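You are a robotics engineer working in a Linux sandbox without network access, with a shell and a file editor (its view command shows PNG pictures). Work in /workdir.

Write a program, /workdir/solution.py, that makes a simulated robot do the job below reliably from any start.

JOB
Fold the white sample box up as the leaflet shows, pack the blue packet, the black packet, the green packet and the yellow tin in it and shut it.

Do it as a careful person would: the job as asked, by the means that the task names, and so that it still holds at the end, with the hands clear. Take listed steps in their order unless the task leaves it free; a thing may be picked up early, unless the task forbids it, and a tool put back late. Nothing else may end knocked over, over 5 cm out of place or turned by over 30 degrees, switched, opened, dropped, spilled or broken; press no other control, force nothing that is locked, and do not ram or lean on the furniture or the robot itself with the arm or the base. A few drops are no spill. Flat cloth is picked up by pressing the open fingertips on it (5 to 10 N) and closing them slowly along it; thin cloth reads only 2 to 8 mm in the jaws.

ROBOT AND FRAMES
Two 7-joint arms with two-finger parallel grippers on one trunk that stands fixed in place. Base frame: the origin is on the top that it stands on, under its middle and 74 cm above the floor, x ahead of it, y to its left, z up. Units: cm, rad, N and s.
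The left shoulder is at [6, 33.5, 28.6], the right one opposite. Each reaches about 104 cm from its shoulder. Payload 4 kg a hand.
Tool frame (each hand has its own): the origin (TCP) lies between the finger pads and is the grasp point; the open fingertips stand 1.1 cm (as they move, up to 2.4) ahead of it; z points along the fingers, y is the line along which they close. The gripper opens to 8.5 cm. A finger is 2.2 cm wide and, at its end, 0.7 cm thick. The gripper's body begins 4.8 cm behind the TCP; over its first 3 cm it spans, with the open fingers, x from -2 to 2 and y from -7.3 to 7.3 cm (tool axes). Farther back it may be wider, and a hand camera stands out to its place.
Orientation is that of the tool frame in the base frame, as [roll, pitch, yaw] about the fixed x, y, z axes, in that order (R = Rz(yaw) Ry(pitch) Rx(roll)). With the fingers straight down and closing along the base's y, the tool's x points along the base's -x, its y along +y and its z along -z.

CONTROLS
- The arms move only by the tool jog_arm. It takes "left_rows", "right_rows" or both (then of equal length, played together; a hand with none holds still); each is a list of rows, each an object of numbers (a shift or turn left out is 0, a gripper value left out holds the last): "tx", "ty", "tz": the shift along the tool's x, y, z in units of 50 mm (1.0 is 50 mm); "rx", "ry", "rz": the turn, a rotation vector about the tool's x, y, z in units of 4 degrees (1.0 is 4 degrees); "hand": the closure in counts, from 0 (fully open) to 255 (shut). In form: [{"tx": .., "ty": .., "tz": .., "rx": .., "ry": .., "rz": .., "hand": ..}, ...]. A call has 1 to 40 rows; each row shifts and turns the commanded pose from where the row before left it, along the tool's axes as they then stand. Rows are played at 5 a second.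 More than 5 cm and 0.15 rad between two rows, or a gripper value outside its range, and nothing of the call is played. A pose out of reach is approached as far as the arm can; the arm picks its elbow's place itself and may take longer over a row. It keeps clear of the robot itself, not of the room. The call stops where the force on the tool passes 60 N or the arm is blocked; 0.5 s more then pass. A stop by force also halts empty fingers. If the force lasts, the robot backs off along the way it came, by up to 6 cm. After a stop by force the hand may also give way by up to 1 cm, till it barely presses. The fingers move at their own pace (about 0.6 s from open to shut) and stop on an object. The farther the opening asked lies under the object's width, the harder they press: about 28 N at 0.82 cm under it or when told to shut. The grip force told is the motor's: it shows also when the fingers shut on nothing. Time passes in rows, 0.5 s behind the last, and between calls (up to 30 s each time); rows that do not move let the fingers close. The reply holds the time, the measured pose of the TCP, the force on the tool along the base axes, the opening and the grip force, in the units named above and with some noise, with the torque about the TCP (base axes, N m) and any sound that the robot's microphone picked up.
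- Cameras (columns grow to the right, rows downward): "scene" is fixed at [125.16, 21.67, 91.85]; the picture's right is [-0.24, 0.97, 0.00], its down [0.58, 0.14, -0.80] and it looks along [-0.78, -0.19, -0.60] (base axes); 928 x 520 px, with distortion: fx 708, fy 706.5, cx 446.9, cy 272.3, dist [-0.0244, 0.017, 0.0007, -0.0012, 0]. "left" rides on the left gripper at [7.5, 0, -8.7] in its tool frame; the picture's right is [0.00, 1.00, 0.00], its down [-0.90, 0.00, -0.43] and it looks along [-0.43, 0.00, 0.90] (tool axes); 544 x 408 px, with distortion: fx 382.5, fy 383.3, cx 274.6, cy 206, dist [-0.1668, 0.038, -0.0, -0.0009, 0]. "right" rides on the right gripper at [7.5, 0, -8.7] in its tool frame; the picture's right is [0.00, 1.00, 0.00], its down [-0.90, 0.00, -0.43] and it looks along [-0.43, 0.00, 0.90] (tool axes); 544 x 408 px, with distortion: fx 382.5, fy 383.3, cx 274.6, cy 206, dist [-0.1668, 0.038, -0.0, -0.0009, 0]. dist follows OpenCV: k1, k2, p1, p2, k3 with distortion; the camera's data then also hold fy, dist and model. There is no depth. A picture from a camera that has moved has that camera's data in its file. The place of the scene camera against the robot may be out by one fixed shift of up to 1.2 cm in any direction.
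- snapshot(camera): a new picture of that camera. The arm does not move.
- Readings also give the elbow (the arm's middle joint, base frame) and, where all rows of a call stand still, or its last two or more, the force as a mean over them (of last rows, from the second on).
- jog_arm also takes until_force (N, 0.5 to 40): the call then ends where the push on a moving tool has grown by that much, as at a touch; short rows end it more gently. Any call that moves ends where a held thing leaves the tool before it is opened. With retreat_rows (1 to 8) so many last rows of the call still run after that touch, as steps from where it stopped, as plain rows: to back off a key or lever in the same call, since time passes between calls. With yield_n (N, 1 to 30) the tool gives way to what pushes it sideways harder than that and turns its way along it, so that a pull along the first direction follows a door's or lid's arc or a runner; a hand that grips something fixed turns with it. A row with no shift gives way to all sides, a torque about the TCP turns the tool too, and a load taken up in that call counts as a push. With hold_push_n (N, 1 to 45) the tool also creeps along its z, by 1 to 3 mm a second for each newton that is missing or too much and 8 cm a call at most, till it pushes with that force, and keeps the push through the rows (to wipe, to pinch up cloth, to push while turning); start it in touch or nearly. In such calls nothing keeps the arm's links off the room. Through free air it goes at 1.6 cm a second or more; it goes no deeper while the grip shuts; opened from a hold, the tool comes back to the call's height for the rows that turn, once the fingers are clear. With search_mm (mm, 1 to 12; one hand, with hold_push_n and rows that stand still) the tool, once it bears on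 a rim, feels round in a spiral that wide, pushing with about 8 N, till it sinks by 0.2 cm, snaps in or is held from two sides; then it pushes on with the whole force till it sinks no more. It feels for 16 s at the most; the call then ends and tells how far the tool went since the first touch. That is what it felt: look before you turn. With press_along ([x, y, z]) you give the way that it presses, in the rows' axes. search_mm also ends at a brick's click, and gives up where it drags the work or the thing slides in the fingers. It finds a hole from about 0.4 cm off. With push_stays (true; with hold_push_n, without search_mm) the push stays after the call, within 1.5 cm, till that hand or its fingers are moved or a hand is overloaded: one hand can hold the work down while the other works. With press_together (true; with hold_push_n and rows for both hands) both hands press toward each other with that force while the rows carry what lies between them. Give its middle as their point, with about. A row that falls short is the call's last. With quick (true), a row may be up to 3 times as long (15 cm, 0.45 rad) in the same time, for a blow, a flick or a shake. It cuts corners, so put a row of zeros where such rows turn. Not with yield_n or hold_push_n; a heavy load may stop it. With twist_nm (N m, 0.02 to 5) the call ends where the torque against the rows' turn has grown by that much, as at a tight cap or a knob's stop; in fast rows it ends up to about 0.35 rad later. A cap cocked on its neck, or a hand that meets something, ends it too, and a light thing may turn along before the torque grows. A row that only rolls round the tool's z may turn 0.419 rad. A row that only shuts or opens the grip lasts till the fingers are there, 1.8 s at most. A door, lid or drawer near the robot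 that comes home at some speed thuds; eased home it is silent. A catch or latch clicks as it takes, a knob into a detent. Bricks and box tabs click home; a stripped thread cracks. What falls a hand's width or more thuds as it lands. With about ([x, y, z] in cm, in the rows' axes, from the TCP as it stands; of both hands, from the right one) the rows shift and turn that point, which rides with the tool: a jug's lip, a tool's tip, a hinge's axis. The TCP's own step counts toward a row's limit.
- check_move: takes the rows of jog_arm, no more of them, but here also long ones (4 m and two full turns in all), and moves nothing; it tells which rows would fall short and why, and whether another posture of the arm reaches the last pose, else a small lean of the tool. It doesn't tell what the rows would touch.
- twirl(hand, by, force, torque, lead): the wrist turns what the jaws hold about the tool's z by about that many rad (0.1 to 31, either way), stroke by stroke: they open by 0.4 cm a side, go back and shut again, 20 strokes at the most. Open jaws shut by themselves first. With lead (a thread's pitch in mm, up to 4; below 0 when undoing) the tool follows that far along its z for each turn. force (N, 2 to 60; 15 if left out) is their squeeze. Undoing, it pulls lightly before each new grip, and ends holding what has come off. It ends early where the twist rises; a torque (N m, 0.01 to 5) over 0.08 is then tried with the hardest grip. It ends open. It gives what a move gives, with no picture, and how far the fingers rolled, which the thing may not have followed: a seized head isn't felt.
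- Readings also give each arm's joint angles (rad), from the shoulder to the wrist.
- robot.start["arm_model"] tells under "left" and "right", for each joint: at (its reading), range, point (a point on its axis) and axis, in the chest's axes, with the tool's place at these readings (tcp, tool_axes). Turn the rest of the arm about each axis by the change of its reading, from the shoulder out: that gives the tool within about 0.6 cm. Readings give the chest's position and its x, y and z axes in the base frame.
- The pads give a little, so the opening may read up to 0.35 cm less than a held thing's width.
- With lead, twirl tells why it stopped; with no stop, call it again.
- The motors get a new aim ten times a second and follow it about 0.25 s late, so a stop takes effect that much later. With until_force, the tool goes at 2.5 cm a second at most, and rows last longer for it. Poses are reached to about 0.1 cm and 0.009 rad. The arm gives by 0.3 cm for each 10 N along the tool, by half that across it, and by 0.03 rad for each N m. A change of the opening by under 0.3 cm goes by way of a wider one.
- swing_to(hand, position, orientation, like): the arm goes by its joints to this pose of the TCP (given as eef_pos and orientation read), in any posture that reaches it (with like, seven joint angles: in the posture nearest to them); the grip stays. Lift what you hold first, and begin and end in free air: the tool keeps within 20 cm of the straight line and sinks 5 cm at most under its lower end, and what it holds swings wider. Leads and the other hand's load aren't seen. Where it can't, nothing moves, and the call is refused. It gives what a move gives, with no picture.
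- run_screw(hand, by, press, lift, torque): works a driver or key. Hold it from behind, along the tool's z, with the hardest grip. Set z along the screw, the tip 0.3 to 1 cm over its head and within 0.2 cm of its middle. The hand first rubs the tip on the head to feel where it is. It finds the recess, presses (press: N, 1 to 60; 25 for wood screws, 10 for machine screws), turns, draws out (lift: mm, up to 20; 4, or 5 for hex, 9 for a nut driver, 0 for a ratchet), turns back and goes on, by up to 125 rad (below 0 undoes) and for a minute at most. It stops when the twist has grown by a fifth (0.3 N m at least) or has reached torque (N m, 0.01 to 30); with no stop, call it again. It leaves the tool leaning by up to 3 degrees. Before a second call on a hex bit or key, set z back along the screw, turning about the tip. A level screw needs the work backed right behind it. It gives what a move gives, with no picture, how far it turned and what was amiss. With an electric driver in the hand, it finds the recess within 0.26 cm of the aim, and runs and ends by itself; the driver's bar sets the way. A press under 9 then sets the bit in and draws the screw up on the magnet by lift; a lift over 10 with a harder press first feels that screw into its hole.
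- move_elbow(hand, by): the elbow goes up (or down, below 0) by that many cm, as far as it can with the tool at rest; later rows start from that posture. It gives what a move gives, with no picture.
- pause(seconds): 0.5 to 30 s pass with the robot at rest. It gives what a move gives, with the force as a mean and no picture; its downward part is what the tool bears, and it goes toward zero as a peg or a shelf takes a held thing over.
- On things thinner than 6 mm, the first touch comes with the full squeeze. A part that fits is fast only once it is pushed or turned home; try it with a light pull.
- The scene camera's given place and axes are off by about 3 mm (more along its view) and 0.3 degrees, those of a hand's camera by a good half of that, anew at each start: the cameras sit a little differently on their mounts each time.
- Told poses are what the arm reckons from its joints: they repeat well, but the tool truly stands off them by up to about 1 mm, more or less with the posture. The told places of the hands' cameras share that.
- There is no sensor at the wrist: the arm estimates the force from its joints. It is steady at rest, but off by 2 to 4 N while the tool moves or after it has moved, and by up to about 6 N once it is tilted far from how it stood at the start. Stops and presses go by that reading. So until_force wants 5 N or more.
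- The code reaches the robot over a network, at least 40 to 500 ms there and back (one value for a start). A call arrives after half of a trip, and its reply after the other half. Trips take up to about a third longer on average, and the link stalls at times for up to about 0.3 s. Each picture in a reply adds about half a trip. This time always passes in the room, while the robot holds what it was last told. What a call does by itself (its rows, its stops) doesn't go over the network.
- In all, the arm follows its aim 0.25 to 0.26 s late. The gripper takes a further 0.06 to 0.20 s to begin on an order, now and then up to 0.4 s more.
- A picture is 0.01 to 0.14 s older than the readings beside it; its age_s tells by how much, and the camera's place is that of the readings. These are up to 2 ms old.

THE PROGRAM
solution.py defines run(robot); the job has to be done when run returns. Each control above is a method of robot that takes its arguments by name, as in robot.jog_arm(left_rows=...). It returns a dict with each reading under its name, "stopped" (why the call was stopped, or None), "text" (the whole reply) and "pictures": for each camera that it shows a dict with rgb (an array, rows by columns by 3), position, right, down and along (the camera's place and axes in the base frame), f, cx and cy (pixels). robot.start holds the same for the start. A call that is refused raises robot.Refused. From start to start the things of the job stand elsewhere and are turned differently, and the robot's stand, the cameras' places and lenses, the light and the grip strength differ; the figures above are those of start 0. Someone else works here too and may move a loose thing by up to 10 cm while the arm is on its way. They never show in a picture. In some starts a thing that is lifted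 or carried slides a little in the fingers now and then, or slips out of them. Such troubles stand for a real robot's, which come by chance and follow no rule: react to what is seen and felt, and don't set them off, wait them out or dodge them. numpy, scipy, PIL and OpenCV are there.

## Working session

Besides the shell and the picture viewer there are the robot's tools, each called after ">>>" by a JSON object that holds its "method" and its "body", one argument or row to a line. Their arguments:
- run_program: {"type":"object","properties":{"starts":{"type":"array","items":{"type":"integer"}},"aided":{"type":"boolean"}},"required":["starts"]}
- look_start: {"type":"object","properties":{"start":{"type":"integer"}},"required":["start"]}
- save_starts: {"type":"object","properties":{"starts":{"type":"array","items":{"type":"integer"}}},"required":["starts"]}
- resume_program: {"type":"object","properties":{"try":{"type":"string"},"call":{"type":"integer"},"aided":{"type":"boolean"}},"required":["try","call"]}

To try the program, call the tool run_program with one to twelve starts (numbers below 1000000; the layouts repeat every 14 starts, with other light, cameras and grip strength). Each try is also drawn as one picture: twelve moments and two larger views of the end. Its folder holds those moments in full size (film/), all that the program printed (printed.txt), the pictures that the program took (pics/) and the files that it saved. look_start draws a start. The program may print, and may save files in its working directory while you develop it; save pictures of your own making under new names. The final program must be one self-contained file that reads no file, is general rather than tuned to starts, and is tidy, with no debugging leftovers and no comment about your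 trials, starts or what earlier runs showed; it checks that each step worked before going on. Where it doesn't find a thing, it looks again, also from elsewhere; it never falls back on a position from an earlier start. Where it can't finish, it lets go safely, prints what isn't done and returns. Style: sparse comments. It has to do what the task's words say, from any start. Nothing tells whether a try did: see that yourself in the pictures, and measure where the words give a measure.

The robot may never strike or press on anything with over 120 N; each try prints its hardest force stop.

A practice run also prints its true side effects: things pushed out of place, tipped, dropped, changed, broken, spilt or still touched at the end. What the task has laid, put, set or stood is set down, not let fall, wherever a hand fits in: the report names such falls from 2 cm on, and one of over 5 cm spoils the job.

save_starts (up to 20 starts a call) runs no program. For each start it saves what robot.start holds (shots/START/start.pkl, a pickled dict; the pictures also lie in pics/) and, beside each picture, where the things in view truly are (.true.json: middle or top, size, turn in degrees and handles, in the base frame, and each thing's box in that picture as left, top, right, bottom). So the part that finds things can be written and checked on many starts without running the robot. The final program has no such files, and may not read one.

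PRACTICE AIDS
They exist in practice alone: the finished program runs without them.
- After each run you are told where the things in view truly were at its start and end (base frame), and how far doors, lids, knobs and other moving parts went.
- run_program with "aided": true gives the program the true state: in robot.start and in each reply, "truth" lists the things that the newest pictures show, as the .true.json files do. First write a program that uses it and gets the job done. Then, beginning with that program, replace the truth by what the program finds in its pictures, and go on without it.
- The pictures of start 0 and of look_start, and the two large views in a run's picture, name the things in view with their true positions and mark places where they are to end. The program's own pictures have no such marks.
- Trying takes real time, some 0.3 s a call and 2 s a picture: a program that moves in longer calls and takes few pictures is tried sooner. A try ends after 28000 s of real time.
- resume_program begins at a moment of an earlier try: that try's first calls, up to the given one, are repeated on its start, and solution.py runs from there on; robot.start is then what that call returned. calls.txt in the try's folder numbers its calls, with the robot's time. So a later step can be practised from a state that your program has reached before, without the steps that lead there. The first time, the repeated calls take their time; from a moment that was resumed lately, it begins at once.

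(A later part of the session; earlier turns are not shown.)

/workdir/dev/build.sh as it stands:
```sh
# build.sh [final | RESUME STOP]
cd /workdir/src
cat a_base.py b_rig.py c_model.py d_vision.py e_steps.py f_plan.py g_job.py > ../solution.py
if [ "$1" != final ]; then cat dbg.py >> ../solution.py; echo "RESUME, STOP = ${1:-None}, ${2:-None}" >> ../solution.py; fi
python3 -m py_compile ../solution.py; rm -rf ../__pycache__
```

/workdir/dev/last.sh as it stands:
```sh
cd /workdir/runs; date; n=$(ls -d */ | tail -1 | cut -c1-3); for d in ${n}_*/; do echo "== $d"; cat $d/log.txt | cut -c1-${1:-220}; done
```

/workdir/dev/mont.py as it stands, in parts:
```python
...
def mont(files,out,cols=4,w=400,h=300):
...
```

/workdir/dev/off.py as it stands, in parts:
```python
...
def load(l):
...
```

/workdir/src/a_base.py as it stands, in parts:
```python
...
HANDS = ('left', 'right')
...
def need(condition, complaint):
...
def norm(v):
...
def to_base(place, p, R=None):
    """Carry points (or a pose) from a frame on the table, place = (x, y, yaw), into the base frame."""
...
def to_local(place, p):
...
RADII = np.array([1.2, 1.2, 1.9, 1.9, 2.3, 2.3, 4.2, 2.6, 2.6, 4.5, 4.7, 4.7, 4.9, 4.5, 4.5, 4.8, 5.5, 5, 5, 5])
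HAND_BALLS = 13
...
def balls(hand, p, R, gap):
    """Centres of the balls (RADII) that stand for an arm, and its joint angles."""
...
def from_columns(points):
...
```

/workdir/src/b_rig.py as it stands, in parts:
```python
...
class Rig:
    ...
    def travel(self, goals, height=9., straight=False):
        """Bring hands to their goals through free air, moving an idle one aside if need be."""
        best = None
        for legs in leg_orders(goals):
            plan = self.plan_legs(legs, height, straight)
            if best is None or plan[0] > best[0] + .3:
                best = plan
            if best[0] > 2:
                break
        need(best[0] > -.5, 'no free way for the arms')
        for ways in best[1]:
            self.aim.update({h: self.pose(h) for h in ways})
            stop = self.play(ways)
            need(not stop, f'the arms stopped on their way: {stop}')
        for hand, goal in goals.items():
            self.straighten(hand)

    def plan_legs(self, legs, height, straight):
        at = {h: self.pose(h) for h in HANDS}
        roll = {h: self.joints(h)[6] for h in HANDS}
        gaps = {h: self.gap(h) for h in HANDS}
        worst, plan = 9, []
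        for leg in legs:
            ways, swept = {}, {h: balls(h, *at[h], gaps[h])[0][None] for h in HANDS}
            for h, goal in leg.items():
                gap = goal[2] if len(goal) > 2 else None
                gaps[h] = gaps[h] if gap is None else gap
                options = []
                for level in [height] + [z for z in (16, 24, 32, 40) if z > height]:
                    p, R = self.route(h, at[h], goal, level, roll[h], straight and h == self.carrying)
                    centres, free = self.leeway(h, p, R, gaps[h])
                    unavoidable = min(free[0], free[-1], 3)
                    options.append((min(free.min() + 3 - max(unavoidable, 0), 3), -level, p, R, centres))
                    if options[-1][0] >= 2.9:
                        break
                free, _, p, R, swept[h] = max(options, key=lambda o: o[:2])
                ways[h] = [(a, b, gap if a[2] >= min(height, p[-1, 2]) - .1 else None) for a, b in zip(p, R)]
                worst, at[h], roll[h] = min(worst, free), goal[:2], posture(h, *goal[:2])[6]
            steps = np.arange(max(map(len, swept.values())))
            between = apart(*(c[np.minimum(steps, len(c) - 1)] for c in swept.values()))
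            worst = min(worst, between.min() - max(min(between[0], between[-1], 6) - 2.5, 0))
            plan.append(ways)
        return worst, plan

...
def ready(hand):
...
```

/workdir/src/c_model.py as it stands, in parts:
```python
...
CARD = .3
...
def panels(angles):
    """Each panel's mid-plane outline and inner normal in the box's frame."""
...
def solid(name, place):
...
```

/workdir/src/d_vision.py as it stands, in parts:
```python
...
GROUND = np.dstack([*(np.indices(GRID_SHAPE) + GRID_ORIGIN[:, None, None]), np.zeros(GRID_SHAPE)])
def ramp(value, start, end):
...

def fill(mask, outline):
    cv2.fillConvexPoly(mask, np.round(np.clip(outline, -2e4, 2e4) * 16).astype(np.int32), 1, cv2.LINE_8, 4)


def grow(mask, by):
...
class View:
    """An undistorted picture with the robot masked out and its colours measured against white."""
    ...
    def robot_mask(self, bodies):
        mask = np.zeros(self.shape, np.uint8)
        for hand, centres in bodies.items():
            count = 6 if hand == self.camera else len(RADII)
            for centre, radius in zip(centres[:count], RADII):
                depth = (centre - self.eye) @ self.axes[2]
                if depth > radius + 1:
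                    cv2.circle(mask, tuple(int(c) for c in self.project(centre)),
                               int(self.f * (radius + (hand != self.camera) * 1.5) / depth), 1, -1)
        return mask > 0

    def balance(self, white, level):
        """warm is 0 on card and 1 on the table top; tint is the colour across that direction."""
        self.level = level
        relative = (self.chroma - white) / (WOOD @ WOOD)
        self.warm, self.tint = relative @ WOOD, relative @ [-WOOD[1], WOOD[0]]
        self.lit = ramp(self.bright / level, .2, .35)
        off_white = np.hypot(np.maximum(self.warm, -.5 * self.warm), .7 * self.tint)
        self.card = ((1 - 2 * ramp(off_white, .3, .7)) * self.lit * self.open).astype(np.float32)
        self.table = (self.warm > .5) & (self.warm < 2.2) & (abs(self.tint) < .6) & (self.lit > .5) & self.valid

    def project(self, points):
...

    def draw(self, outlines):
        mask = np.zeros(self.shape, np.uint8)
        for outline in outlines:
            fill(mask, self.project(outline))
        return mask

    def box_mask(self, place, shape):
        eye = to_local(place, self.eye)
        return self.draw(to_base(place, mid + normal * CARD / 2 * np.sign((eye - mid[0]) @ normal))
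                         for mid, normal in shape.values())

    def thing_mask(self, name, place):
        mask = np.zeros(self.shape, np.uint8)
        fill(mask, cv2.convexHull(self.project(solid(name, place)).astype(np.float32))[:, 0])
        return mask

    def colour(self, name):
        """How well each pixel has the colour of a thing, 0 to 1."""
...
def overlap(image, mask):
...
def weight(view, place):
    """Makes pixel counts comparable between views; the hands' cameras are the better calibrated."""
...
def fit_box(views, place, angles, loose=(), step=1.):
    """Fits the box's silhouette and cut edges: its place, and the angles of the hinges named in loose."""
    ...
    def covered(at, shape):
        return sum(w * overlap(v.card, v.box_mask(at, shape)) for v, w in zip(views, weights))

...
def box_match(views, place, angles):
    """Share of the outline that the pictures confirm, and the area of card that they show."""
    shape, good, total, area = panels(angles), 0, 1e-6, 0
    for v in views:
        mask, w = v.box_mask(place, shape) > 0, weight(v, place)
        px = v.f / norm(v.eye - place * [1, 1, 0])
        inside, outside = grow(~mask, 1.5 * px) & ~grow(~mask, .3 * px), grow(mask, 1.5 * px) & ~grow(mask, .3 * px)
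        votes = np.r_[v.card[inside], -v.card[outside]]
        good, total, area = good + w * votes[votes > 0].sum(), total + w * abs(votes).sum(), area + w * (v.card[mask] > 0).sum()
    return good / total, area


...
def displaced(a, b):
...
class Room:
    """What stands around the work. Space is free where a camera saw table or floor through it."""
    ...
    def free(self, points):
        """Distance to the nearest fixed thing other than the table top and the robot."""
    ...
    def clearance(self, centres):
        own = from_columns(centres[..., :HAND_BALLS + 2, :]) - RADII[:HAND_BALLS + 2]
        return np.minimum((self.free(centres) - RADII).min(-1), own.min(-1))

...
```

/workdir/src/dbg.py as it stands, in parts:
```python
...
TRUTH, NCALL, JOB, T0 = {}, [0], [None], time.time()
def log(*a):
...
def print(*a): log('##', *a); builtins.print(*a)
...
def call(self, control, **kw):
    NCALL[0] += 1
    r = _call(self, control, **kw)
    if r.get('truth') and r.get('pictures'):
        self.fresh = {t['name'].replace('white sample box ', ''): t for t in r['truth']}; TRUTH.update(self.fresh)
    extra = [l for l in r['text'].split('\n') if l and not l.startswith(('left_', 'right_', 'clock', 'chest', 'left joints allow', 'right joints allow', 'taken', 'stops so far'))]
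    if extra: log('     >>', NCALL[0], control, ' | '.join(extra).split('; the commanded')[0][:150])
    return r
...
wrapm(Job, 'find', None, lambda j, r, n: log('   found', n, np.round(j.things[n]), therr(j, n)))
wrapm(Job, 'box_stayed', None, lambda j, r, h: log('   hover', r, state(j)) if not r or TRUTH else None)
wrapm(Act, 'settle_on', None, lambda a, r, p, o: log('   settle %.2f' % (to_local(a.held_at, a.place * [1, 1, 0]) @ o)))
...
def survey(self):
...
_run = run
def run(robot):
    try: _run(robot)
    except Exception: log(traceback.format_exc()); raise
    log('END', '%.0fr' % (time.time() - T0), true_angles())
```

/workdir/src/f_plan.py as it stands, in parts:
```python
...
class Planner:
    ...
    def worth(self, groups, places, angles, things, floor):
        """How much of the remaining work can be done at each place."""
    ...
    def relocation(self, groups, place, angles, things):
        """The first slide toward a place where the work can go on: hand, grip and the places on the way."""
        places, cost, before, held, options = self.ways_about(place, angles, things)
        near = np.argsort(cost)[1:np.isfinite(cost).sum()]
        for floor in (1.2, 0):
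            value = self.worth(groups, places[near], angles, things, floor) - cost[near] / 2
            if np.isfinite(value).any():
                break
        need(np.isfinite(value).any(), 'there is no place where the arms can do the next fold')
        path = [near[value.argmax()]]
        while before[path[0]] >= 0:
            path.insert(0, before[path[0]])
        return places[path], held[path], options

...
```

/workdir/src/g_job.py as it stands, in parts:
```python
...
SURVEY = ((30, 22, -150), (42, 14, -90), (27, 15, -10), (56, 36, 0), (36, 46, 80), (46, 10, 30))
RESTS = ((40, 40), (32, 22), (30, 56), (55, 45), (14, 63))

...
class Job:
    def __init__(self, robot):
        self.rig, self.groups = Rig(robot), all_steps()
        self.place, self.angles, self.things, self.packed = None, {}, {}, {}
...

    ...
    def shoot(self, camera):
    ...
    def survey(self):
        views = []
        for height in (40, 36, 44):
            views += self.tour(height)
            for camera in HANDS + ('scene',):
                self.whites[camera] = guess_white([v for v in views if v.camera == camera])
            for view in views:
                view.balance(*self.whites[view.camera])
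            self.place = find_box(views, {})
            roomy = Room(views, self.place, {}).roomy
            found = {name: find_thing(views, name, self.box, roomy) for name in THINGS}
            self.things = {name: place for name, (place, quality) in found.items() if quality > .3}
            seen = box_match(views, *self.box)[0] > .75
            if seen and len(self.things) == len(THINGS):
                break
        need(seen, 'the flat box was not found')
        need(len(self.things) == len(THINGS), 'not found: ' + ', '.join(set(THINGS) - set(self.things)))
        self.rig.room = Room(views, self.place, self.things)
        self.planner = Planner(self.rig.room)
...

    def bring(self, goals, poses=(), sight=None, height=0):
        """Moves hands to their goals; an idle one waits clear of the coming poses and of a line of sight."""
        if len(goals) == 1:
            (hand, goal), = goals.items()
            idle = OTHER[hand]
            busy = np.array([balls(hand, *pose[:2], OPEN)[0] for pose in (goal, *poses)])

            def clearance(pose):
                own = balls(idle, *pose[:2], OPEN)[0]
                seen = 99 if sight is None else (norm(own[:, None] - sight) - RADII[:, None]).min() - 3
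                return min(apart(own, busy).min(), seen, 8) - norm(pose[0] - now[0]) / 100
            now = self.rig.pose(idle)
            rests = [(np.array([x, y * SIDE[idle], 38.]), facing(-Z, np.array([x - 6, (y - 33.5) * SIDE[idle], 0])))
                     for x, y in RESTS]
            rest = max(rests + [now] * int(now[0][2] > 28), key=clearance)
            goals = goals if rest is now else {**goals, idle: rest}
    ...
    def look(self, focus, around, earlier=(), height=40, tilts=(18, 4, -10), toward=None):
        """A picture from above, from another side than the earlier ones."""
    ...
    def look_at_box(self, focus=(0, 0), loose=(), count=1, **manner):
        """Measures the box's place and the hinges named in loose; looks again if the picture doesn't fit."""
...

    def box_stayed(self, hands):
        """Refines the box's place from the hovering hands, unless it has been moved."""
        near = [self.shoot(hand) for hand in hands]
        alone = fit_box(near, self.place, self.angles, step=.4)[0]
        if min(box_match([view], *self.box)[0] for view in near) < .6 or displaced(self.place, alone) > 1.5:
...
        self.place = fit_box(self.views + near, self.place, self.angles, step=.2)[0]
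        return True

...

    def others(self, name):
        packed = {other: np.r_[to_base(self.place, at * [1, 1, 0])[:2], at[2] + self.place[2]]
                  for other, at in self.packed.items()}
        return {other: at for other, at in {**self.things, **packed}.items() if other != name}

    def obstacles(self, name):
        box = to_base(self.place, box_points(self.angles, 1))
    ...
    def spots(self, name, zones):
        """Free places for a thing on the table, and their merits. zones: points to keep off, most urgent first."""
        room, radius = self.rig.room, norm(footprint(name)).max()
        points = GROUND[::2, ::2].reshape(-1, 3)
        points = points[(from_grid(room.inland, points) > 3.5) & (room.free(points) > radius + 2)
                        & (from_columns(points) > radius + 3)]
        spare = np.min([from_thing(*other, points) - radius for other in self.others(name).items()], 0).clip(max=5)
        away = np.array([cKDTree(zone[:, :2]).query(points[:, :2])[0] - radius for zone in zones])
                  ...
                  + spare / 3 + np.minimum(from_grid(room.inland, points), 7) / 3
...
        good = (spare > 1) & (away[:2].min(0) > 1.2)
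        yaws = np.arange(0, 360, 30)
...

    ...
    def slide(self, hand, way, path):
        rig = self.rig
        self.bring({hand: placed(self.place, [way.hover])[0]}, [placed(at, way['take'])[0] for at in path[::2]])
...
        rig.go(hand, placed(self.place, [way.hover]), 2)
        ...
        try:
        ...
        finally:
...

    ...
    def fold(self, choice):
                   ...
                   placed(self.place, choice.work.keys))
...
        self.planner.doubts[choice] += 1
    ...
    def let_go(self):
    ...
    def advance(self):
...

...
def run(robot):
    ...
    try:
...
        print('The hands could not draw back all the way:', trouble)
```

View /workdir/dev/v.png

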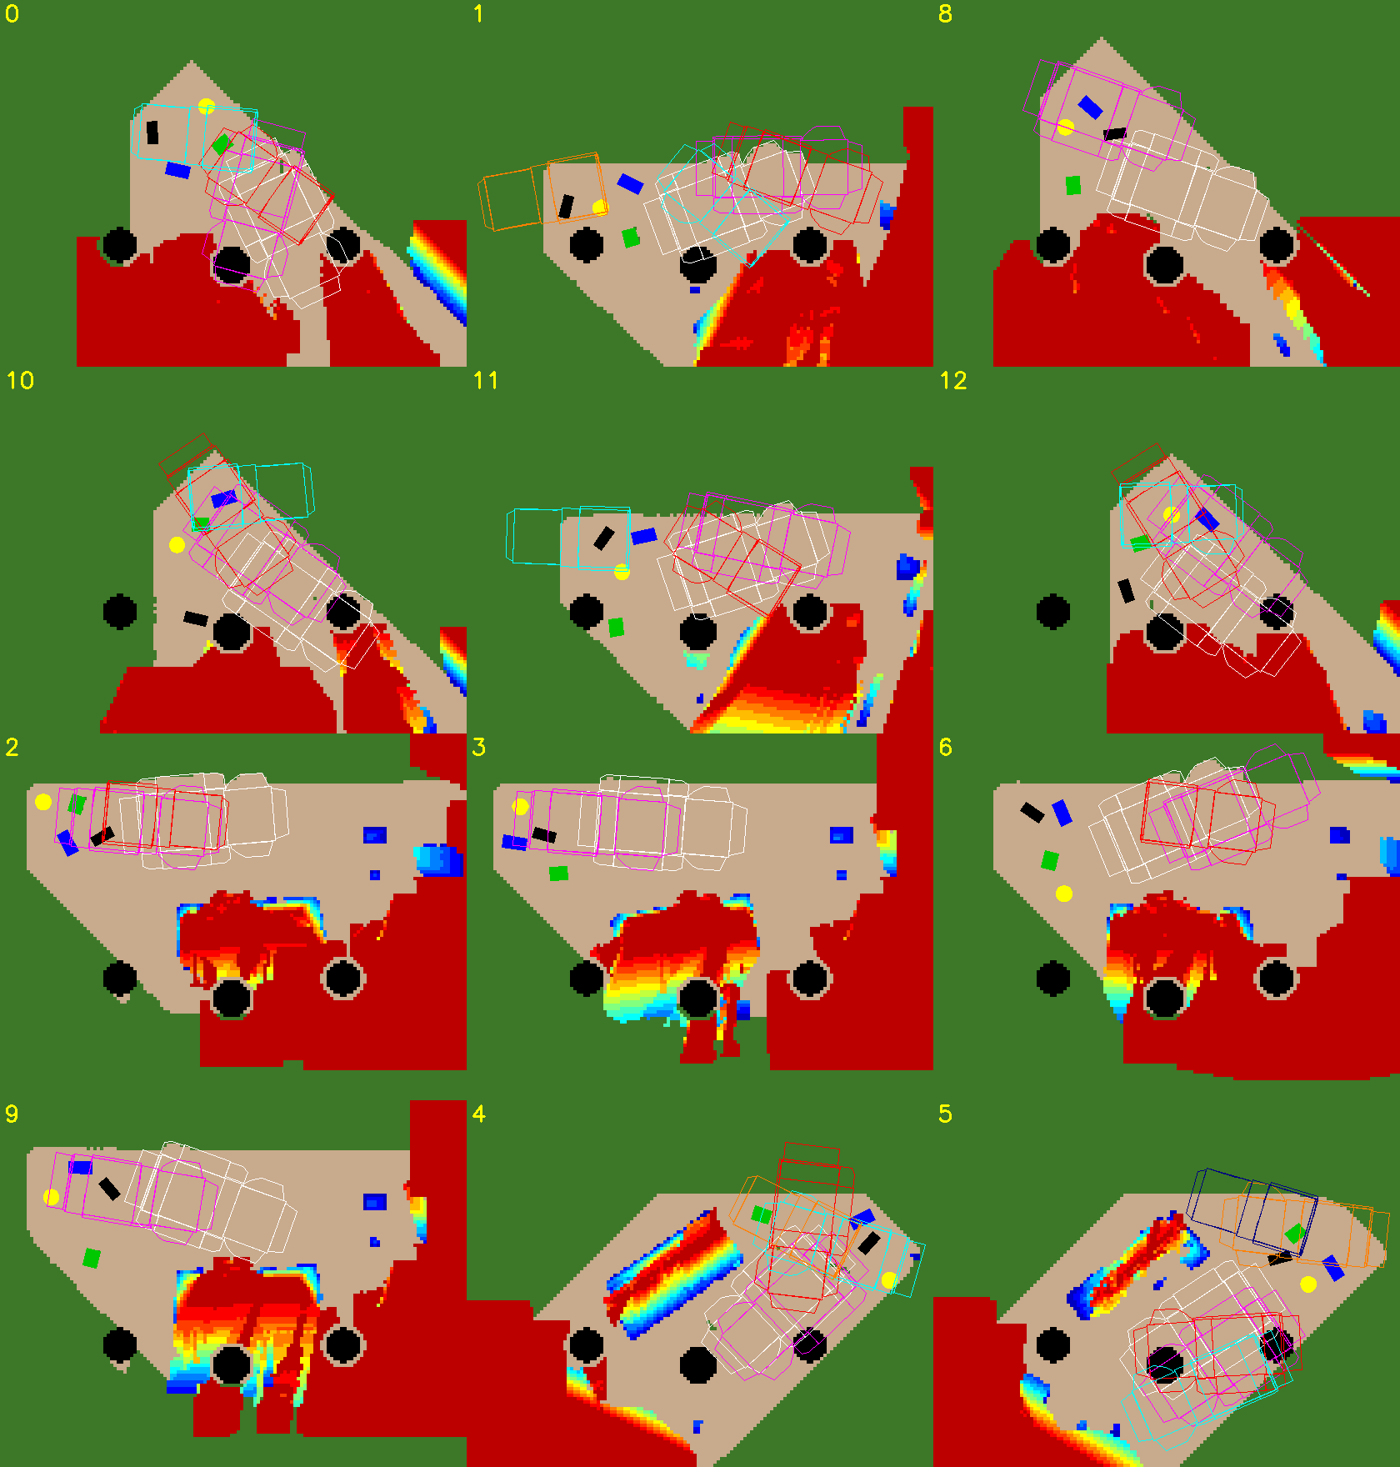

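```bash
cd /workdir/src; python3 - <<'EOF'
s=open('g_job.py').read()
s=s.replace('''        self.look_at_box((0, 6), count=2)
        self.rig.room = self.planner.room = Room(views + self.views, self.place, self.things)
''','''        self.look_at_box((0, 6), count=2)
        self.map_room(views + self.views)

    def map_room(self, views):
        """Looks straight down past the nearest tall things, to learn how much of the space before them is free."""
        wanted = (norm(GROUND[..., :2] - self.place[:2]) < 36) & (from_columns(GROUND) > 5) & (GROUND[..., 0] > 2)
        for left in range(3, -1, -1):
            room = self.rig.room = self.planner.room = Room(views, self.place, self.things)
            tall = GROUND[wanted & room.solid[..., 11]]
            if not left or not len(tall):
                break
            spot = tall[(norm(tall[:, :2] - self.place[:2]) - tall[:, 0] / 2).argmin()]
            wanted &= norm(GROUND - spot) > 12
            try:
                views.append(self.look(spot, spot + 10 * np.array([X, Y, -X, -Y]), height=52, tilts=(21, 14)))
            except Trouble as trouble:
                print('Setback:', trouble)
''')
open('g_job.py','w').write(s)
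s=open('f_plan.py').read()
s=s.replace('''            value = self.worth(groups, places[near], angles, things, floor) - cost[near] / 2
''','''            value = (self.worth(groups, places[near], angles, things, floor) - cost[near] / 2
                     - np.maximum(22 - places[near, 0], 0))
''')
open('f_plan.py','w').write(s)
s=open('dbg.py').read()
s=s.replace("    if extra: log(","    if extra and control != 'move_elbow': log(")
open('dbg.py','w').write(s)
EOF
sh ../dev/build.sh
```

```text
(no output)
```

>>> {"method": "run_program", "body": {
  "starts": [7,10],
  "aided": true
}}

```text
start 7: the program ran to its end; ended at 382 s after 174 calls; force stops 0; side effects: none; picture: runs/033_start7/film.png
truly, at the start (base frame, cm): white sample box middle [52.2, 13.5, 0.2], turned 177.0 degrees; blue packet middle [45.0, 42.5, 1.0], turned 176.0 degrees; white sample box inside top [52.2, 13.3, 0.3], turned 177.0 degrees; black packet middle [42.9, 56.3, 0.9], turned 22.0 degrees; green packet middle [53.5, 51.1, 1.0], turned 156.0 degrees; yellow tin middle [61.8, 44.5, 0.9], turned -1.0 degrees; white sample box right back ear middle [40.5, 3.9, 0.2], turned to 0.0 degrees (shut 90.0, open 0.0); leaflet middle [16.5, -5.2, 13.3], turned 90.0 degrees; white sample box right lid wing middle [41.1, -6.2, 0.2], turned to 0.0 degrees (shut 90.0, open 0.0); white sample box right side middle [41.0, 14.0, 0.2], turned to -0.0 degrees (shut 90.0, open 0.0); white sample box back wall middle [51.7, 3.3, 0.2], turned to -0.0 degrees (shut 90.0, open 0.0); white sample box lid middle [51.2, -6.4, 0.2], turned to -0.0 degrees (shut 90.0, open 0.0); white sample box inner wall middle [53.0, 29.4, 0.2], turned to -0.0 degrees (shut 90.0, open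 0.0); white sample box right front ear middle [41.5, 24.3, 0.2], turned to -0.0 degrees (shut 90.0, open 0.0); white sample box wall top middle [52.9, 26.6, 0.2], turned to -0.0 degrees (shut 90.0, open 0.0); white sample box lid flap middle [50.8, -15.6, 0.2], turned to 0.0 degrees (shut 90.0, open 0.0)
truly, at the end (base frame, cm): white sample box middle [51.8, 13.4, 0.2], turned 178.0 degrees; blue packet middle [45.0, 42.5, 1.0], turned 176.0 degrees; white sample box inside top [51.8, 13.2, 0.3], turned 178.0 degrees; black packet middle [42.9, 56.3, 0.9], turned 22.0 degrees; green packet middle [53.5, 51.1, 1.0], turned 156.0 degrees; yellow tin middle [61.8, 44.5, 0.9], turned -1.0 degrees; black nozzle holder middle [37.0, -43.0, 2.6], turned -90.0 degrees; red suction cup middle [43.0, -34.0, 0.9], turned -90.0 degrees; green seal ring middle [49.0, -43.0, 1.5], turned -90.0 degrees; seal rest middle [49.0, -43.0, 0.8], turned 90.0 degrees; white sample box right front ear middle [43.0, 23.9, 2.7], turned to -1.0 degrees (shut 90.0, open 0.0); white sample box inner wall middle [52.3, 29.3, 0.2], turned to -0.0 degrees (shut 90.0, open 0.0); white sample box wall top middle [52.2, 26.5, 0.2], turned to -0.0 degrees (shut 90.0, open 0.0); white sample box front wall middle [52.2, 23.6, 0.2], turned to 0.0 degrees (shut 90.0, open 0.0); grey end plate middle [41.0, -64.0, 1.8], turned 90.0 degrees; white sample box right side middle [42.7, 13.6, 2.7], turned to 79.7 degrees (shut 90.0, open 0.0)
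truly, parts that move: white sample box right back ear turns from 90 (shut) to 0 (open) degrees: 0 at the start, -4 to 0.1 on the way, -1 at the end; white sample box right lid wing turns from 90 (shut) to 0 (open) degrees: 0 at the start, 0 to 0 on the way, 0 at the end; white sample box right side turns from 90 (shut) to 0 (open) degrees: -0 at the start, -0 to 136.5 on the way, 79.7 at the end; white sample box back wall turns from 90 (shut) to 0 (open) degrees: -0 at the start, -0 to 0.1 on the way, 0 at the end; white sample box lid turns from 90 (shut) to 0 (open) degrees: -0 at the start, -0 to -0 on the way, -0 at the end; white sample box inner wall turns from 90 (shut) to 0 (open) degrees: -0 at the start, -0 to -0 on the way, -0 at the end; white sample box right front ear turns from 90 (shut) to 0 (open) degrees: -0 at the start, -4 to 0.1 on the way, -1 at the end; white sample box wall top turns from 90 (shut) to 0 (open) degrees: -0 at the start, -0 to -0 on the way, -0 at the end
Stopped, as the work makes no headway. Not done: ('ear', -1, -1), ('ear', -1, 1), ('ear', 1, -1), ('ear', 1, 1), inner, front, ('wing', -1), ('wing', 1), flap, blue packet, black packet, green packet, yellow tin, lid

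start 10: the program ran to its end; ended at 164 s after 62 calls; force stops 0; side effects: none; picture: runs/033_start10/film.png
truly, at the start (base frame, cm): white sample box middle [12.2, -15.3, 0.2], turned 145.0 degrees; blue packet middle [39.7, 2.4, 1.0], turned 106.0 degrees; white sample box inside top [12.1, -15.4, 0.3], turned 145.0 degrees; black packet middle [4.0, 10.5, 0.9], turned -104.0 degrees; green packet middle [32.0, 9.2, 1.0], turned 93.0 degrees; yellow tin middle [26.0, 16.2, 0.9], turned 25.0 degrees; white sample box left front ear middle [27.2, -13.4, 0.2], turned to -0.0 degrees (shut 90.0, open 0.0); white sample box left side middle [21.3, -21.8, 0.2], turned to 0.0 degrees (shut 90.0, open 0.0); white sample box inner wall middle [21.4, -2.2, 0.2], turned to -0.0 degrees (shut 90.0, open 0.0); white sample box wall top middle [19.7, -4.6, 0.2], turned to -0.0 degrees (shut 90.0, open 0.0); white sample box left back ear middle [15.4, -30.1, 0.2], turned to 0.0 degrees (shut 90.0, open 0.0); white sample box front wall middle [18.1, -6.9, 0.2], turned to -0.0 degrees (shut 90.0, open 0.0)
truly, at the end (base frame, cm): white sample box middle [17.7, -13.3, 0.2], turned 145.0 degrees; blue packet middle [14.0, 18.1, 1.0], turned 0.0 degrees; white sample box inside top [17.6, -13.5, 0.3], turned 145.0 degrees; black packet middle [4.0, 10.5, 0.9], turned -104.0 degrees; green packet middle [-6.0, 16.1, 1.0], turned 60.0 degrees; yellow tin middle [26.0, 16.2, 0.9], turned 25.0 degrees; white sample box left back ear middle [21.1, -28.1, 0.2], turned to 0.1 degrees (shut 90.0, open 0.0)
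truly, parts that move: white sample box left front ear turns from 90 (shut) to 0 (open) degrees: -0 at the start, -0 to -0 on the way, 0 at the end; white sample box left side turns from 90 (shut) to 0 (open) degrees: 0 at the start, 0 to 0.2 on the way, 0.2 at the end; white sample box inner wall turns from 90 (shut) to 0 (open) degrees: -0 at the start, -0 to -0 on the way, 0 at the end; white sample box wall top turns from 90 (shut) to 0 (open) degrees: -0 at the start, -0 to -0 on the way, 0 at the end; white sample box left back ear turns from 90 (shut) to 0 (open) degrees: 0 at the start, 0 to 0.1 on the way, 0.1 at the end; white sample box front wall turns from 90 (shut) to 0 (open) degrees: -0 at the start, -0 to -0 on the way, 0 at the end; white sample box back wall turns from 90 (shut) to 0 (open) degrees: -0 at the start, -0 to -0 on the way, 0 at the end; white sample box right side turns from 90 (shut) to 0 (open) degrees: -0 at the start, -0 to 0.3 on the way, 0.3 at the end
Setback: the arms stopped on their way: out of reach
Stopped, as no free way for the arms. Not done: ('side', -1), ('side', 1), ('ear', -1, -1), ('ear', -1, 1), ('ear', 1, -1), ('ear', 1, 1), inner, front, ('wing', -1), ('wing', 1), flap, blue packet, black packet, green packet, yellow tin, lid
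```

```bash
sh /workdir/dev/last.sh 170
```

```text
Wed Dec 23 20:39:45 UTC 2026
== 033_start10/
   look at [ 12.2 -15.2 144.8] err [ 0.03 -0.03] -0.2 m1.00 n2 | 
[29 74s 83r] survey at [ 12.2 -15.2 144.8] err [ 0.03 -0.03] -0.2 blu [ 40   2 105] bla [ 4 11 78] gre [32  9 96] yel [26 16  0]
[29 74s 84r] SLIDE left [0. 3. 3.] 0.0 to [ 20.2 -11.2 144.8] 5
   hover True at [ 12.2 -15.2 144.8] err [ 0.03 -0.03] -0.2
     >> 36 jog_arm stopped in row 3 (left hand): the held thing left the tool
   look at [ 17.8 -13.2 145.6] err [ 0.02 -0.19] 0.6 m1.00 n1 | 
[39 95s 109r] PARK blue packet right db0.0 [ 40.   2. 105.] -> [14. 18.  0.] err [ 0.1 -0.2]
[49 125s 138r] PARK green packet right db0.5 [32.  9. 96.] -> [-6. 16. 60.] err [0. 0.]
[58 149s 161r] SLIDE left [0. 3. 3.] 0.0 to [ 27.8  -7.2 145.6] 6
     >> 59 jog_arm right hand out of reach, approached as far as the arm can: row 4 (row 4: the arm would meet the other arm; short by 1.0 cm and 0.017 rad)
## Setback: the arms stopped on their way: out of reach
## Stopped, as no free way for the arms. Not done: ('side', -1), ('side', 1), ('ear', -1, -1), ('ear', -1, 1), ('ear', 1, -1), ('ear', 1, 1), inner, front, ('wing', -1), 
END 171r 
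== 033_start7/
   look at [ 52.4  13.5 177.2] err [-0.23 -0.01] 0.2 m1.00 n2 | 
[32 80s 104r] survey at [ 52.4  13.5 177.2] err [-0.23 -0.01] 0.2 blu [45 43 -4] bla [43 56 16] gre [ 54  51 156] yel [62 44  0]
[32 80s 104r] FOLD s- left 0 8
   hover True at [ 52.4  13.5 177.2] err [-0.18 -0.01] 0.2
   settle -0.78
   bears 0.87
   look at [ 51.6  13.2 177.7] err [-0.24  0.06] -0.3 m0.99 n1 s-=81 | ls=80
[54 138s 164r] FOLD s+ right 0 7
   hover True at [ 51.6  13.3 177.7] err [-0.19  0.01] -0.3
   settle -0.16
   bears 0.84
   look at [ 52.1  13.2 178.2] err [-0.29  0.12] 0.2 m1.00 n1 s+=80 | ls=80 rs=80
[73 192s 229r] FOLD e-- left 1 0
   hover False at [ 52.1  13.2 178.2] err [-0.29  0.12] 0.2
   look at [ 52.1  13.2 178.2] err [-0.29  0.12] 0.2 m1.00 n1 | 
[77 200s 238r] FOLD e-- left 1 0
   hover False at [ 52.1  13.2 178.2] err [-0.29  0.12] 0.2
   look at [ 52.   13.2 178.2] err [-0.23  0.12] 0.2 m1.00 n1 | 
[81 207s 247r] FOLD e-- left 1 0
   hover False at [ 52.   13.2 178.2] err [-0.23  0.12] 0.2
   look at [ 52.1  13.2 178.2] err [-0.29  0.12] 0.2 m1.00 n1 | 
[85 215s 255r] FOLD e-- left 1 0
   hover False at [ 52.1  13.2 178.2] err [-0.29  0.12] 0.2
   look at [ 52.   13.3 178.2] err [-0.23  0.06] 0.2 m1.00 n1 | 
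[89 222s 263r] FOLD e-- left 1 0
   hover False at [ 52.   13.3 178.2] err [-0.23  0.06] 0.2
   look at [ 52.1  13.3 178.2] err [-0.29  0.06] 0.2 m1.00 n1 | 
[93 229s 270r] FOLD e-- left 1 0
   hover False at [ 52.1  13.3 178.2] err [-0.29  0.06] 0.2
   look at [ 52.   13.2 178.2] err [-0.23  0.12] 0.2 m1.00 n1 | 
[97 237s 278r] FOLD e-- left 1 0
   hover False at [ 52.   13.2 178.2] err [-0.23  0.12] 0.2
   look at [ 52.   13.3 178.2] err [-0.23  0.06] 0.2 m1.00 n1 | 
[101 244s 285r] FOLD e-- left 1 0
   hover False at [ 52.   13.3 178.2] err [-0.23  0.06] 0.2
   look at [ 52.1  13.2 178.2] err [-0.29  0.12] 0.2 m1.00 n1 | 
[105 251s 292r] FOLD e-- left 1 0
   hover False at [ 52.1  13.2 178.2] err [-0.29  0.12] 0.2
   look at [ 52.1  13.2 178.2] err [-0.29  0.12] 0.2 m1.00 n1 | 
[109 259s 300r] FOLD e-- left 1 0
   hover False at [ 52.1  13.2 178.2] err [-0.29  0.12] 0.2
   look at [ 52.1  13.2 178.2] err [-0.29  0.12] 0.2 m1.00 n1 | 
[113 266s 309r] FOLD e-- left 1 0
   hover False at [ 52.1  13.2 178.2] err [-0.29  0.12] 0.2
   look at [ 52.1  13.2 178.2] err [-0.29  0.12] 0.2 m1.00 n1 | 
[117 273s 317r] FOLD e-- left 1 0
   hover False at [ 52.1  13.2 178.2] err [-0.29  0.12] 0.2
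   look at [ 52.1  13.2 178.2] err [-0.29  0.12] 0.2 m1.00 n1 | 
[121 281s 325r] FOLD e-- left 1 0
   hover False at [ 52.1  13.2 178.2] err [-0.29  0.12] 0.2
   look at [ 52.1  13.2 178.2] err [-0.29  0.12] 0.2 m1.00 n1 | 
[125 288s 333r] FOLD e-- left 1 0
   hover False at [ 52.1  13.2 178.2] err [-0.29  0.12] 0.2
   look at [ 52.   13.2 178.2] err [-0.23  0.12] 0.2 m1.00 n1 | 
[129 296s 341r] FOLD e-- left 1 0
   hover False at [ 52.   13.2 178.2] err [-0.23  0.12] 0.2
   look at [ 52.   13.2 178.2] err [-0.23  0.12] 0.2 m1.00 n1 | 
[133 303s 347r] FOLD e-- left 1 0
   hover False at [ 52.   13.2 178.2] err [-0.23  0.12] 0.2
   look at [ 52.   13.2 178.2] err [-0.23  0.18] 0.2 m1.00 n1 | 
[137 311s 355r] FOLD e-- left 1 0
   hover False at [ 52.   13.2 178.2] err [-0.23  0.18] 0.2
   look at [ 52.1  13.2 178.2] err [-0.29  0.12] 0.2 m1.00 n1 | 
[141 318s 364r] FOLD e-- left 1 0
   hover False at [ 52.1  13.2 178.2] err [-0.29  0.12] 0.2
   look at [ 52.1  13.2 178.2] err [-0.29  0.12] 0.2 m1.00 n1 | 
[145 326s 372r] FOLD e-- left 1 0
   hover False at [ 52.1  13.2 178.2] err [-0.29  0.12] 0.2
   look at [ 52.1  13.2 178.2] err [-0.29  0.12] 0.2 m1.00 n1 | 
[149 334s 380r] FOLD e-- left 1 0
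   hover False at [ 52.1  13.2 178.2] err [-0.29  0.12] 0.2
   look at [ 52.   13.2 178.2] err [-0.23  0.12] 0.2 m1.00 n1 | 
[153 341s 388r] FOLD e-- left 1 0
   hover False at [ 52.   13.2 178.2] err [-0.23  0.12] 0.2
   look at [ 52.   13.3 178.2] err [-0.23  0.06] 0.2 m1.00 n1 | 
[157 348s 397r] FOLD e-- left 1 0
   hover False at [ 52.   13.3 178.2] err [-0.23  0.06] 0.2
   look at [ 52.   13.2 178.2] err [-0.23  0.12] 0.2 m1.00 n1 | 
[161 356s 406r] FOLD e-- left 1 0
   hover False at [ 52.   13.2 178.2] err [-0.23  0.12] 0.2
   look at [ 52.   13.3 178.2] err [-0.23  0.06] 0.2 m1.00 n1 | 
[165 363s 414r] FOLD e-- left 1 0
   hover False at [ 52.   13.3 178.2] err [-0.23  0.06] 0.2
   look at [ 52.1  13.2 178.2] err [-0.29  0.12] 0.2 m1.00 n1 | 
[169 371s 421r] FOLD e-- left 1 0
   hover False at [ 52.1  13.2 178.2] err [-0.29  0.12] 0.2
   look at [ 52.1  13.2 178.2] err [-0.29  0.12] 0.2 m1.00 n1 | 
## Stopped, as the work makes no headway. Not done: ('ear', -1, -1), ('ear', -1, 1), ('ear', 1, -1), ('ear', 1, 1), inner, front, ('wing', -1), ('wing', 1), flap, blue pa
END 431r ls=80 rs=80
```

```bash
cd /workdir/dev; ls ../runs/033_start7/pics | sed -n 45,62p | tr '\n' ' '; cat > ov.py <<'EOF'
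exec(open('/workdir/dev/off.py').read())
import json,glob
from PIL import Image
def state(run,n):
    d=pickle.load(open(f'/workdir/runs/{run}/state{n:03d}.pkl','rb')); room=Room.__new__(Room); room.__dict__.update(d['room']); return d,room
def mkview(raw,whites,room=None):
    v=View(*raw,room); v.balance(*whites[v.camera]); v.raw=raw; return v
def overlay(v,place,angles,card=False):
    p=v.raw[1]; lens=[np.array([[fx,0,v.centre[0]],[0,fy,v.centre[1]],[0,0,1]]) for fx,fy in((p['f'],p.get('fy',p['f'])),(v.f,v.f))]
    im=cv2.undistort(np.asarray(p['rgb'],np.uint8),lens[0],np.array(p['dist'],float),None,lens[1])
    if card: im=np.dstack([(v.card*127+128).astype(np.uint8)]*3)
    for mid,_ in panels(angles).values(): cv2.polylines(im,[np.round(v.project(to_base(place,mid))*16).astype(np.int32)],True,(255,0,0),1,cv2.LINE_AA,4)
    return im
EOF
cat ../runs/033_start7/pics/$(ls ../runs/033_start7/pics | grep json | tail -1) | head -c 600; sed -n 72,80p ../runs/033_start7/calls.txt | cut -c1-200
```

```text
043_left.json 043_left.png 068_left.json 068_left.png 071_right.json 071_right.png 092_left.json 092_left.png 094_left.json 094_left.png 097_left.json 097_left.png 099_left.json 099_left.png 101_left.json 101_left.png 104_left.json 104_left.png {"position": [54.02, 12.47, 40.12], "right": [-0.3455, -0.9384, -0.0008], "down": [-0.9308, 0.3426, 0.128], "along": [-0.1198, 0.045, -0.9918], "f": 382.5, "cx": 274.6, "cy": 206.0, "fy": 383.3, "dist": [-0.1668, 0.038, -0.0, -0.0009, 0], "model": "radial", "age_s": 0.042}72 192.1 s jog_arm
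73 192.2 s snapshot
74 195.9 s jog_arm
75 196.0 s snapshot
76 199.6 s jog_arm
77 199.7 s snapshot
78 203.3 s jog_arm
79 203.4 s snapshot
80 207.0 s jog_arm
```

```bash
cd /workdir/dev; cat >> ov.py <<'EOF'
def frompic(f,whites,room=None):
    p=json.load(open(f[:-3]+'json')); p['rgb']=np.array(Image.open(f).convert('RGB')); cam=f.split('_')[-1][:-4]
    A=np.array([p['right'],p['down'],p['along']]).T; C=np.array([[0,1,0],[-.9,0,-.43],[-.43,0,.9]]).T; R=Rotation.from_matrix(A@C.T).as_matrix()
    tcp=np.array(p['position'])-R@[7.5,0,-8.7]
    return lambda gap: mkview((cam,p,{cam:balls(cam,tcp,R,gap)[0]}),whites,room)
EOF
cat > t5.py <<'EOF'
exec(open('ov.py').read())
d,room=state('033_start7',73)
v=frompic('/workdir/runs/033_start7/pics/094_left.png',d['whites'],room)(2.6)
print(box_match([v],d['place'],d['angles']), fit_box([v],d['place'],d['angles'],step=.4)[0],d['place'])
w=mkview(d['views'][0],d['whites'],room)
mont([overlay(v,d['place'],d['angles']),overlay(v,d['place'],d['angles'],1),overlay(w,d['place'],d['angles'])],'v.png',3,544,408)
EOF
python3 t5.py
```

```text
(np.float64(0.7848318235478516), np.float64(103.85606050164208)) [ 49.24  14.7  169.22] [ 52.09  13.24 178.22]
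```

View /workdir/dev/v.png

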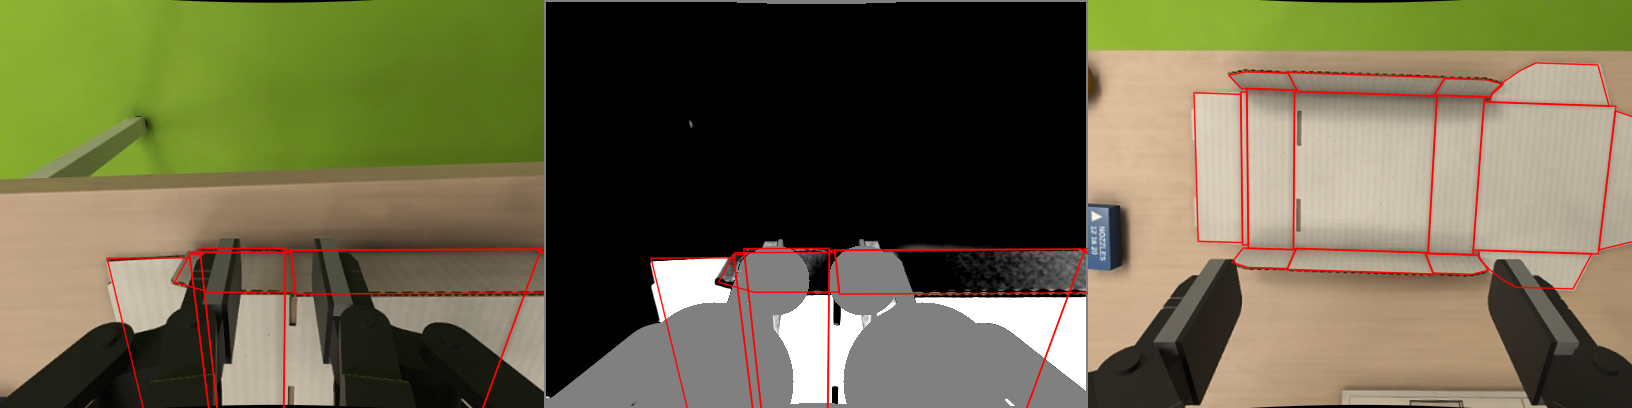

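```bash
cd /workdir/dev; ls ../runs/033_start10/film; python3 mont.py 2 700 400 ../runs/033_start10/film/$(ls ../runs/033_start10/film | tail -3 | head -1) ../runs/033_start10/film/$(ls ../runs/033_start10/film | tail -1)
```

```text
00_0s.png
01_14s.png
02_22s.png
03_31s.png
04_63s.png
05_80s.png
06_86s.png
07_106s.png
08_119s.png
09_133s.png
10_152s.png
11_164s.png
```

View /workdir/dev/v.png

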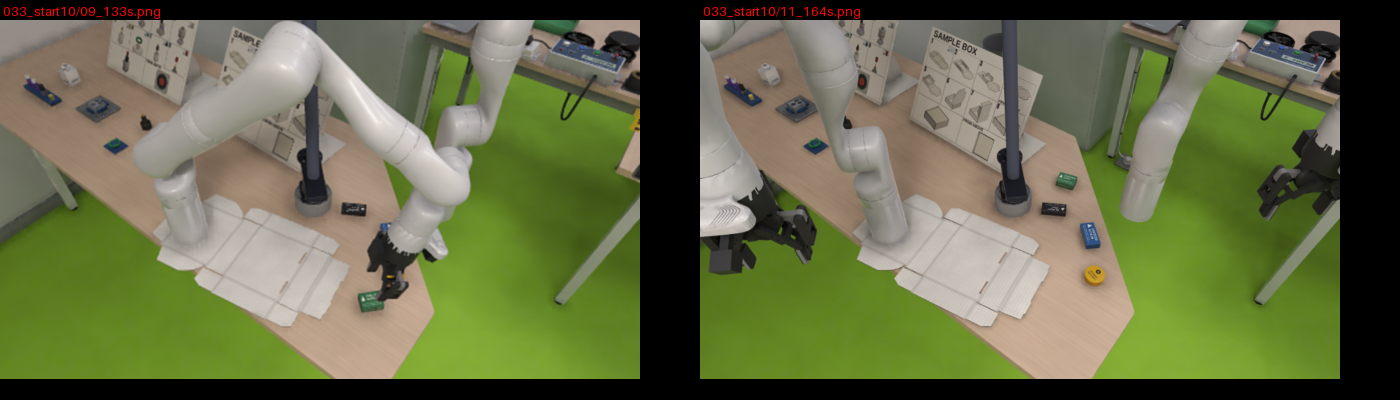

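```bash
cd /workdir/src; cat > ../dev/ed.py <<'EOF'
def sub(f,a,b,n=1):
    p='/workdir/src/'+f; s=open(p).read()
    assert s.count(a)>=1,(f,a)
    assert n==0 or s.count(a)==n,(f,a,s.count(a))
    open(p,'w').write(s.replace(a,b))
def cut(f,a,b,new):
    p='/workdir/src/'+f; s=open(p).read(); i=s.index(a); j=s.index(b,i) if b else len(s)
    open(p,'w').write(s[:i]+new+s[j:])
EOF
python3 - <<'EOF'
exec(open('../dev/ed.py').read())
sub('d_vision.py','''from_columns(centres[..., :HAND_BALLS + 2, :]) - RADII[:HAND_BALLS + 2]''','''from_columns(centres[..., :-1, :]) - RADII[:-1]''')
sub('d_vision.py','''(radius + (hand != self.camera) * 1.5)''','''(radius + (.35 if hand == self.camera else 1.5))''')
cut('d_vision.py','    def draw(self','    def thing_mask','''    def box_mask(self, place, shape):
        """1 on the box, 2 on outer faces that stand up: the table's light tints those."""
        mask, eye = np.zeros(self.shape, np.uint8), to_local(place, self.eye)
        faces = [(mid, normal, np.sign((eye - mid[0]) @ normal)) for mid, normal in shape.values()]
        for label in (1, 2):
            for mid, normal, side in faces:
                if label == 1 + (side < 0 and normal[2] > -.5):
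                    fill(mask, self.project(to_base(place, mid + normal * CARD / 2 * side)), label)
        return mask

''')
sub('d_vision.py','''def fill(mask, outline):
    cv2.fillConvexPoly(mask, np.round(np.clip(outline, -2e4, 2e4) * 16).astype(np.int32), 1, cv2.LINE_8, 4)''','''def fill(mask, outline, label=1):
    cv2.fillConvexPoly(mask, np.round(np.clip(outline, -2e4, 2e4) * 16).astype(np.int32), label, cv2.LINE_8, 4)''')
sub('d_vision.py','''        return sum(w * overlap(v.card, v.box_mask(at, shape)) for v, w in zip(views, weights))''','''        masks = [v.box_mask(at, shape) for v in views]
        return sum(w * (overlap(v.card, mask & 1) + overlap(v.shaded_card, mask & 2))
                   for v, w, mask in zip(views, weights, masks))''')
sub('d_vision.py','''        self.table = (self.warm''','''        self.shaded_card = np.maximum(self.card, -.25 * ramp(self.bright / level, .6, .8) * (self.card < 0), dtype=np.float32)
        self.table = (self.warm''')
cut('d_vision.py','        mask, w = v.box_mask(place, shape) > 0','        good, total, area = good','''        labels, w = v.box_mask(place, shape), weight(v, place)
        mask, px = labels > 0, v.f / norm(v.eye - place * [1, 1, 0])
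        inside, outside = grow(~mask, 1.5 * px) & ~grow(~mask, .3 * px), grow(mask, 1.5 * px) & ~grow(mask, .3 * px)
        votes = np.r_[v.card[inside & (labels == 1)], -v.card[outside]]
''')
cut('g_job.py','    def box_stayed','    # ---- moving things','''    def box_stayed(self, hand):
        """Refines the box's place from a hovering hand, unless the box seems to have been moved."""
        near, before = [self.shoot(hand)], self.place
        share = box_match(near, *self.box)[0]
        other = fit_box(near, *self.box, step=1.5)[0]
        if share > .7 and (displaced(before, other) < 1 or box_match(near, other, self.angles)[0] < share + .08):
            self.place = fit_box(self.views + near, *self.box, step=.2)[0]
        elif self.rechecked is None or displaced(before, self.rechecked) > .6:
            self.look_at_box((0, 6))
            self.rechecked = before
            return False
        return True

''')
sub('g_job.py','''        if not self.box_stayed([hand]):
            return self.look_at_box((0, 6))''','''        if not self.box_stayed(hand):
            return''')
sub('g_job.py','''        if not self.box_stayed([choice.hand]):
            return self.look_at_box(step.focus)''','''        if not self.box_stayed(choice.hand):
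            return False''')
sub('g_job.py','''self.whites, self.views, self.planner = {}, [], None''','''self.whites, self.views, self.planner, self.rechecked = {}, [], None, None''')
sub('g_job.py','''                  - norm(points[:, :2] - self.things[name][:2]) / 40)''','''                  + np.minimum(room.free(points), 10) / 4 - np.maximum(12 - points[:, 0], 0) / 3
                  - norm(points[:, :2] - self.things[name][:2]) / 40)''')
cut('g_job.py','    def run(self):','def run(robot)','''    def withdraw(self):
        self.let_go()
        self.rig.travel({hand: ready(hand) for hand in HANDS}, self.height)

    def run(self):
        self.survey()
        setbacks, idle, upset = 0, 0, False
        while self.groups:
            need(idle < 20, 'the work makes no headway')
            try:
                if upset:
                    self.withdraw()
                    self.look_at_box((0, 4), [name for step in self.groups[0] for name in step.goal], 2)
                setbacks, idle, upset = (0, 0, False) if self.advance() else (setbacks, idle + 1, False)
            except Trouble as trouble:
                print('Setback:', trouble)
                setbacks, upset = setbacks + 1, True
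                need(setbacks < MOST_SETBACKS, trouble)


''')
sub('g_job.py','''        job.let_go()
        job.rig.travel({hand: ready(hand) for hand in HANDS}, job.height)
''','''        job.withdraw()
''')
sub('g_job.py','''RESTS = (''','''MOST_SETBACKS = 3
RESTS = (''')
sub('b_rig.py','''            worst = min(worst, between.min() - max(min(between[0], between[-1], 6) - 2.5, 0))''','''            between = between.min() - max(min(between[0], between[-1], 6) - 2.5, 0)
            worst = min(worst, max(between, between / 50))  # the robot itself keeps its arms from touching''')
sub('b_rig.py','''plan[0] > best[0] + .3:''','''plan[0] > best[0] + .3 * (best[0] > 0):''')
sub('dbg.py','''log('   hover', r, state(j)) if not r or TRUTH else None''','''log('   hover', r, state(j)) if not r else None''')
EOF
cd ../dev; sed -i 's/v.card\*127/v.card*127/' ov.py; python3 t5.py; sh build.sh
```

```text
(np.float64(0.9973724924027492), np.float64(70.93521801684868)) [ 51.67  13.6  177.03] [ 52.09  13.24 178.22]
```

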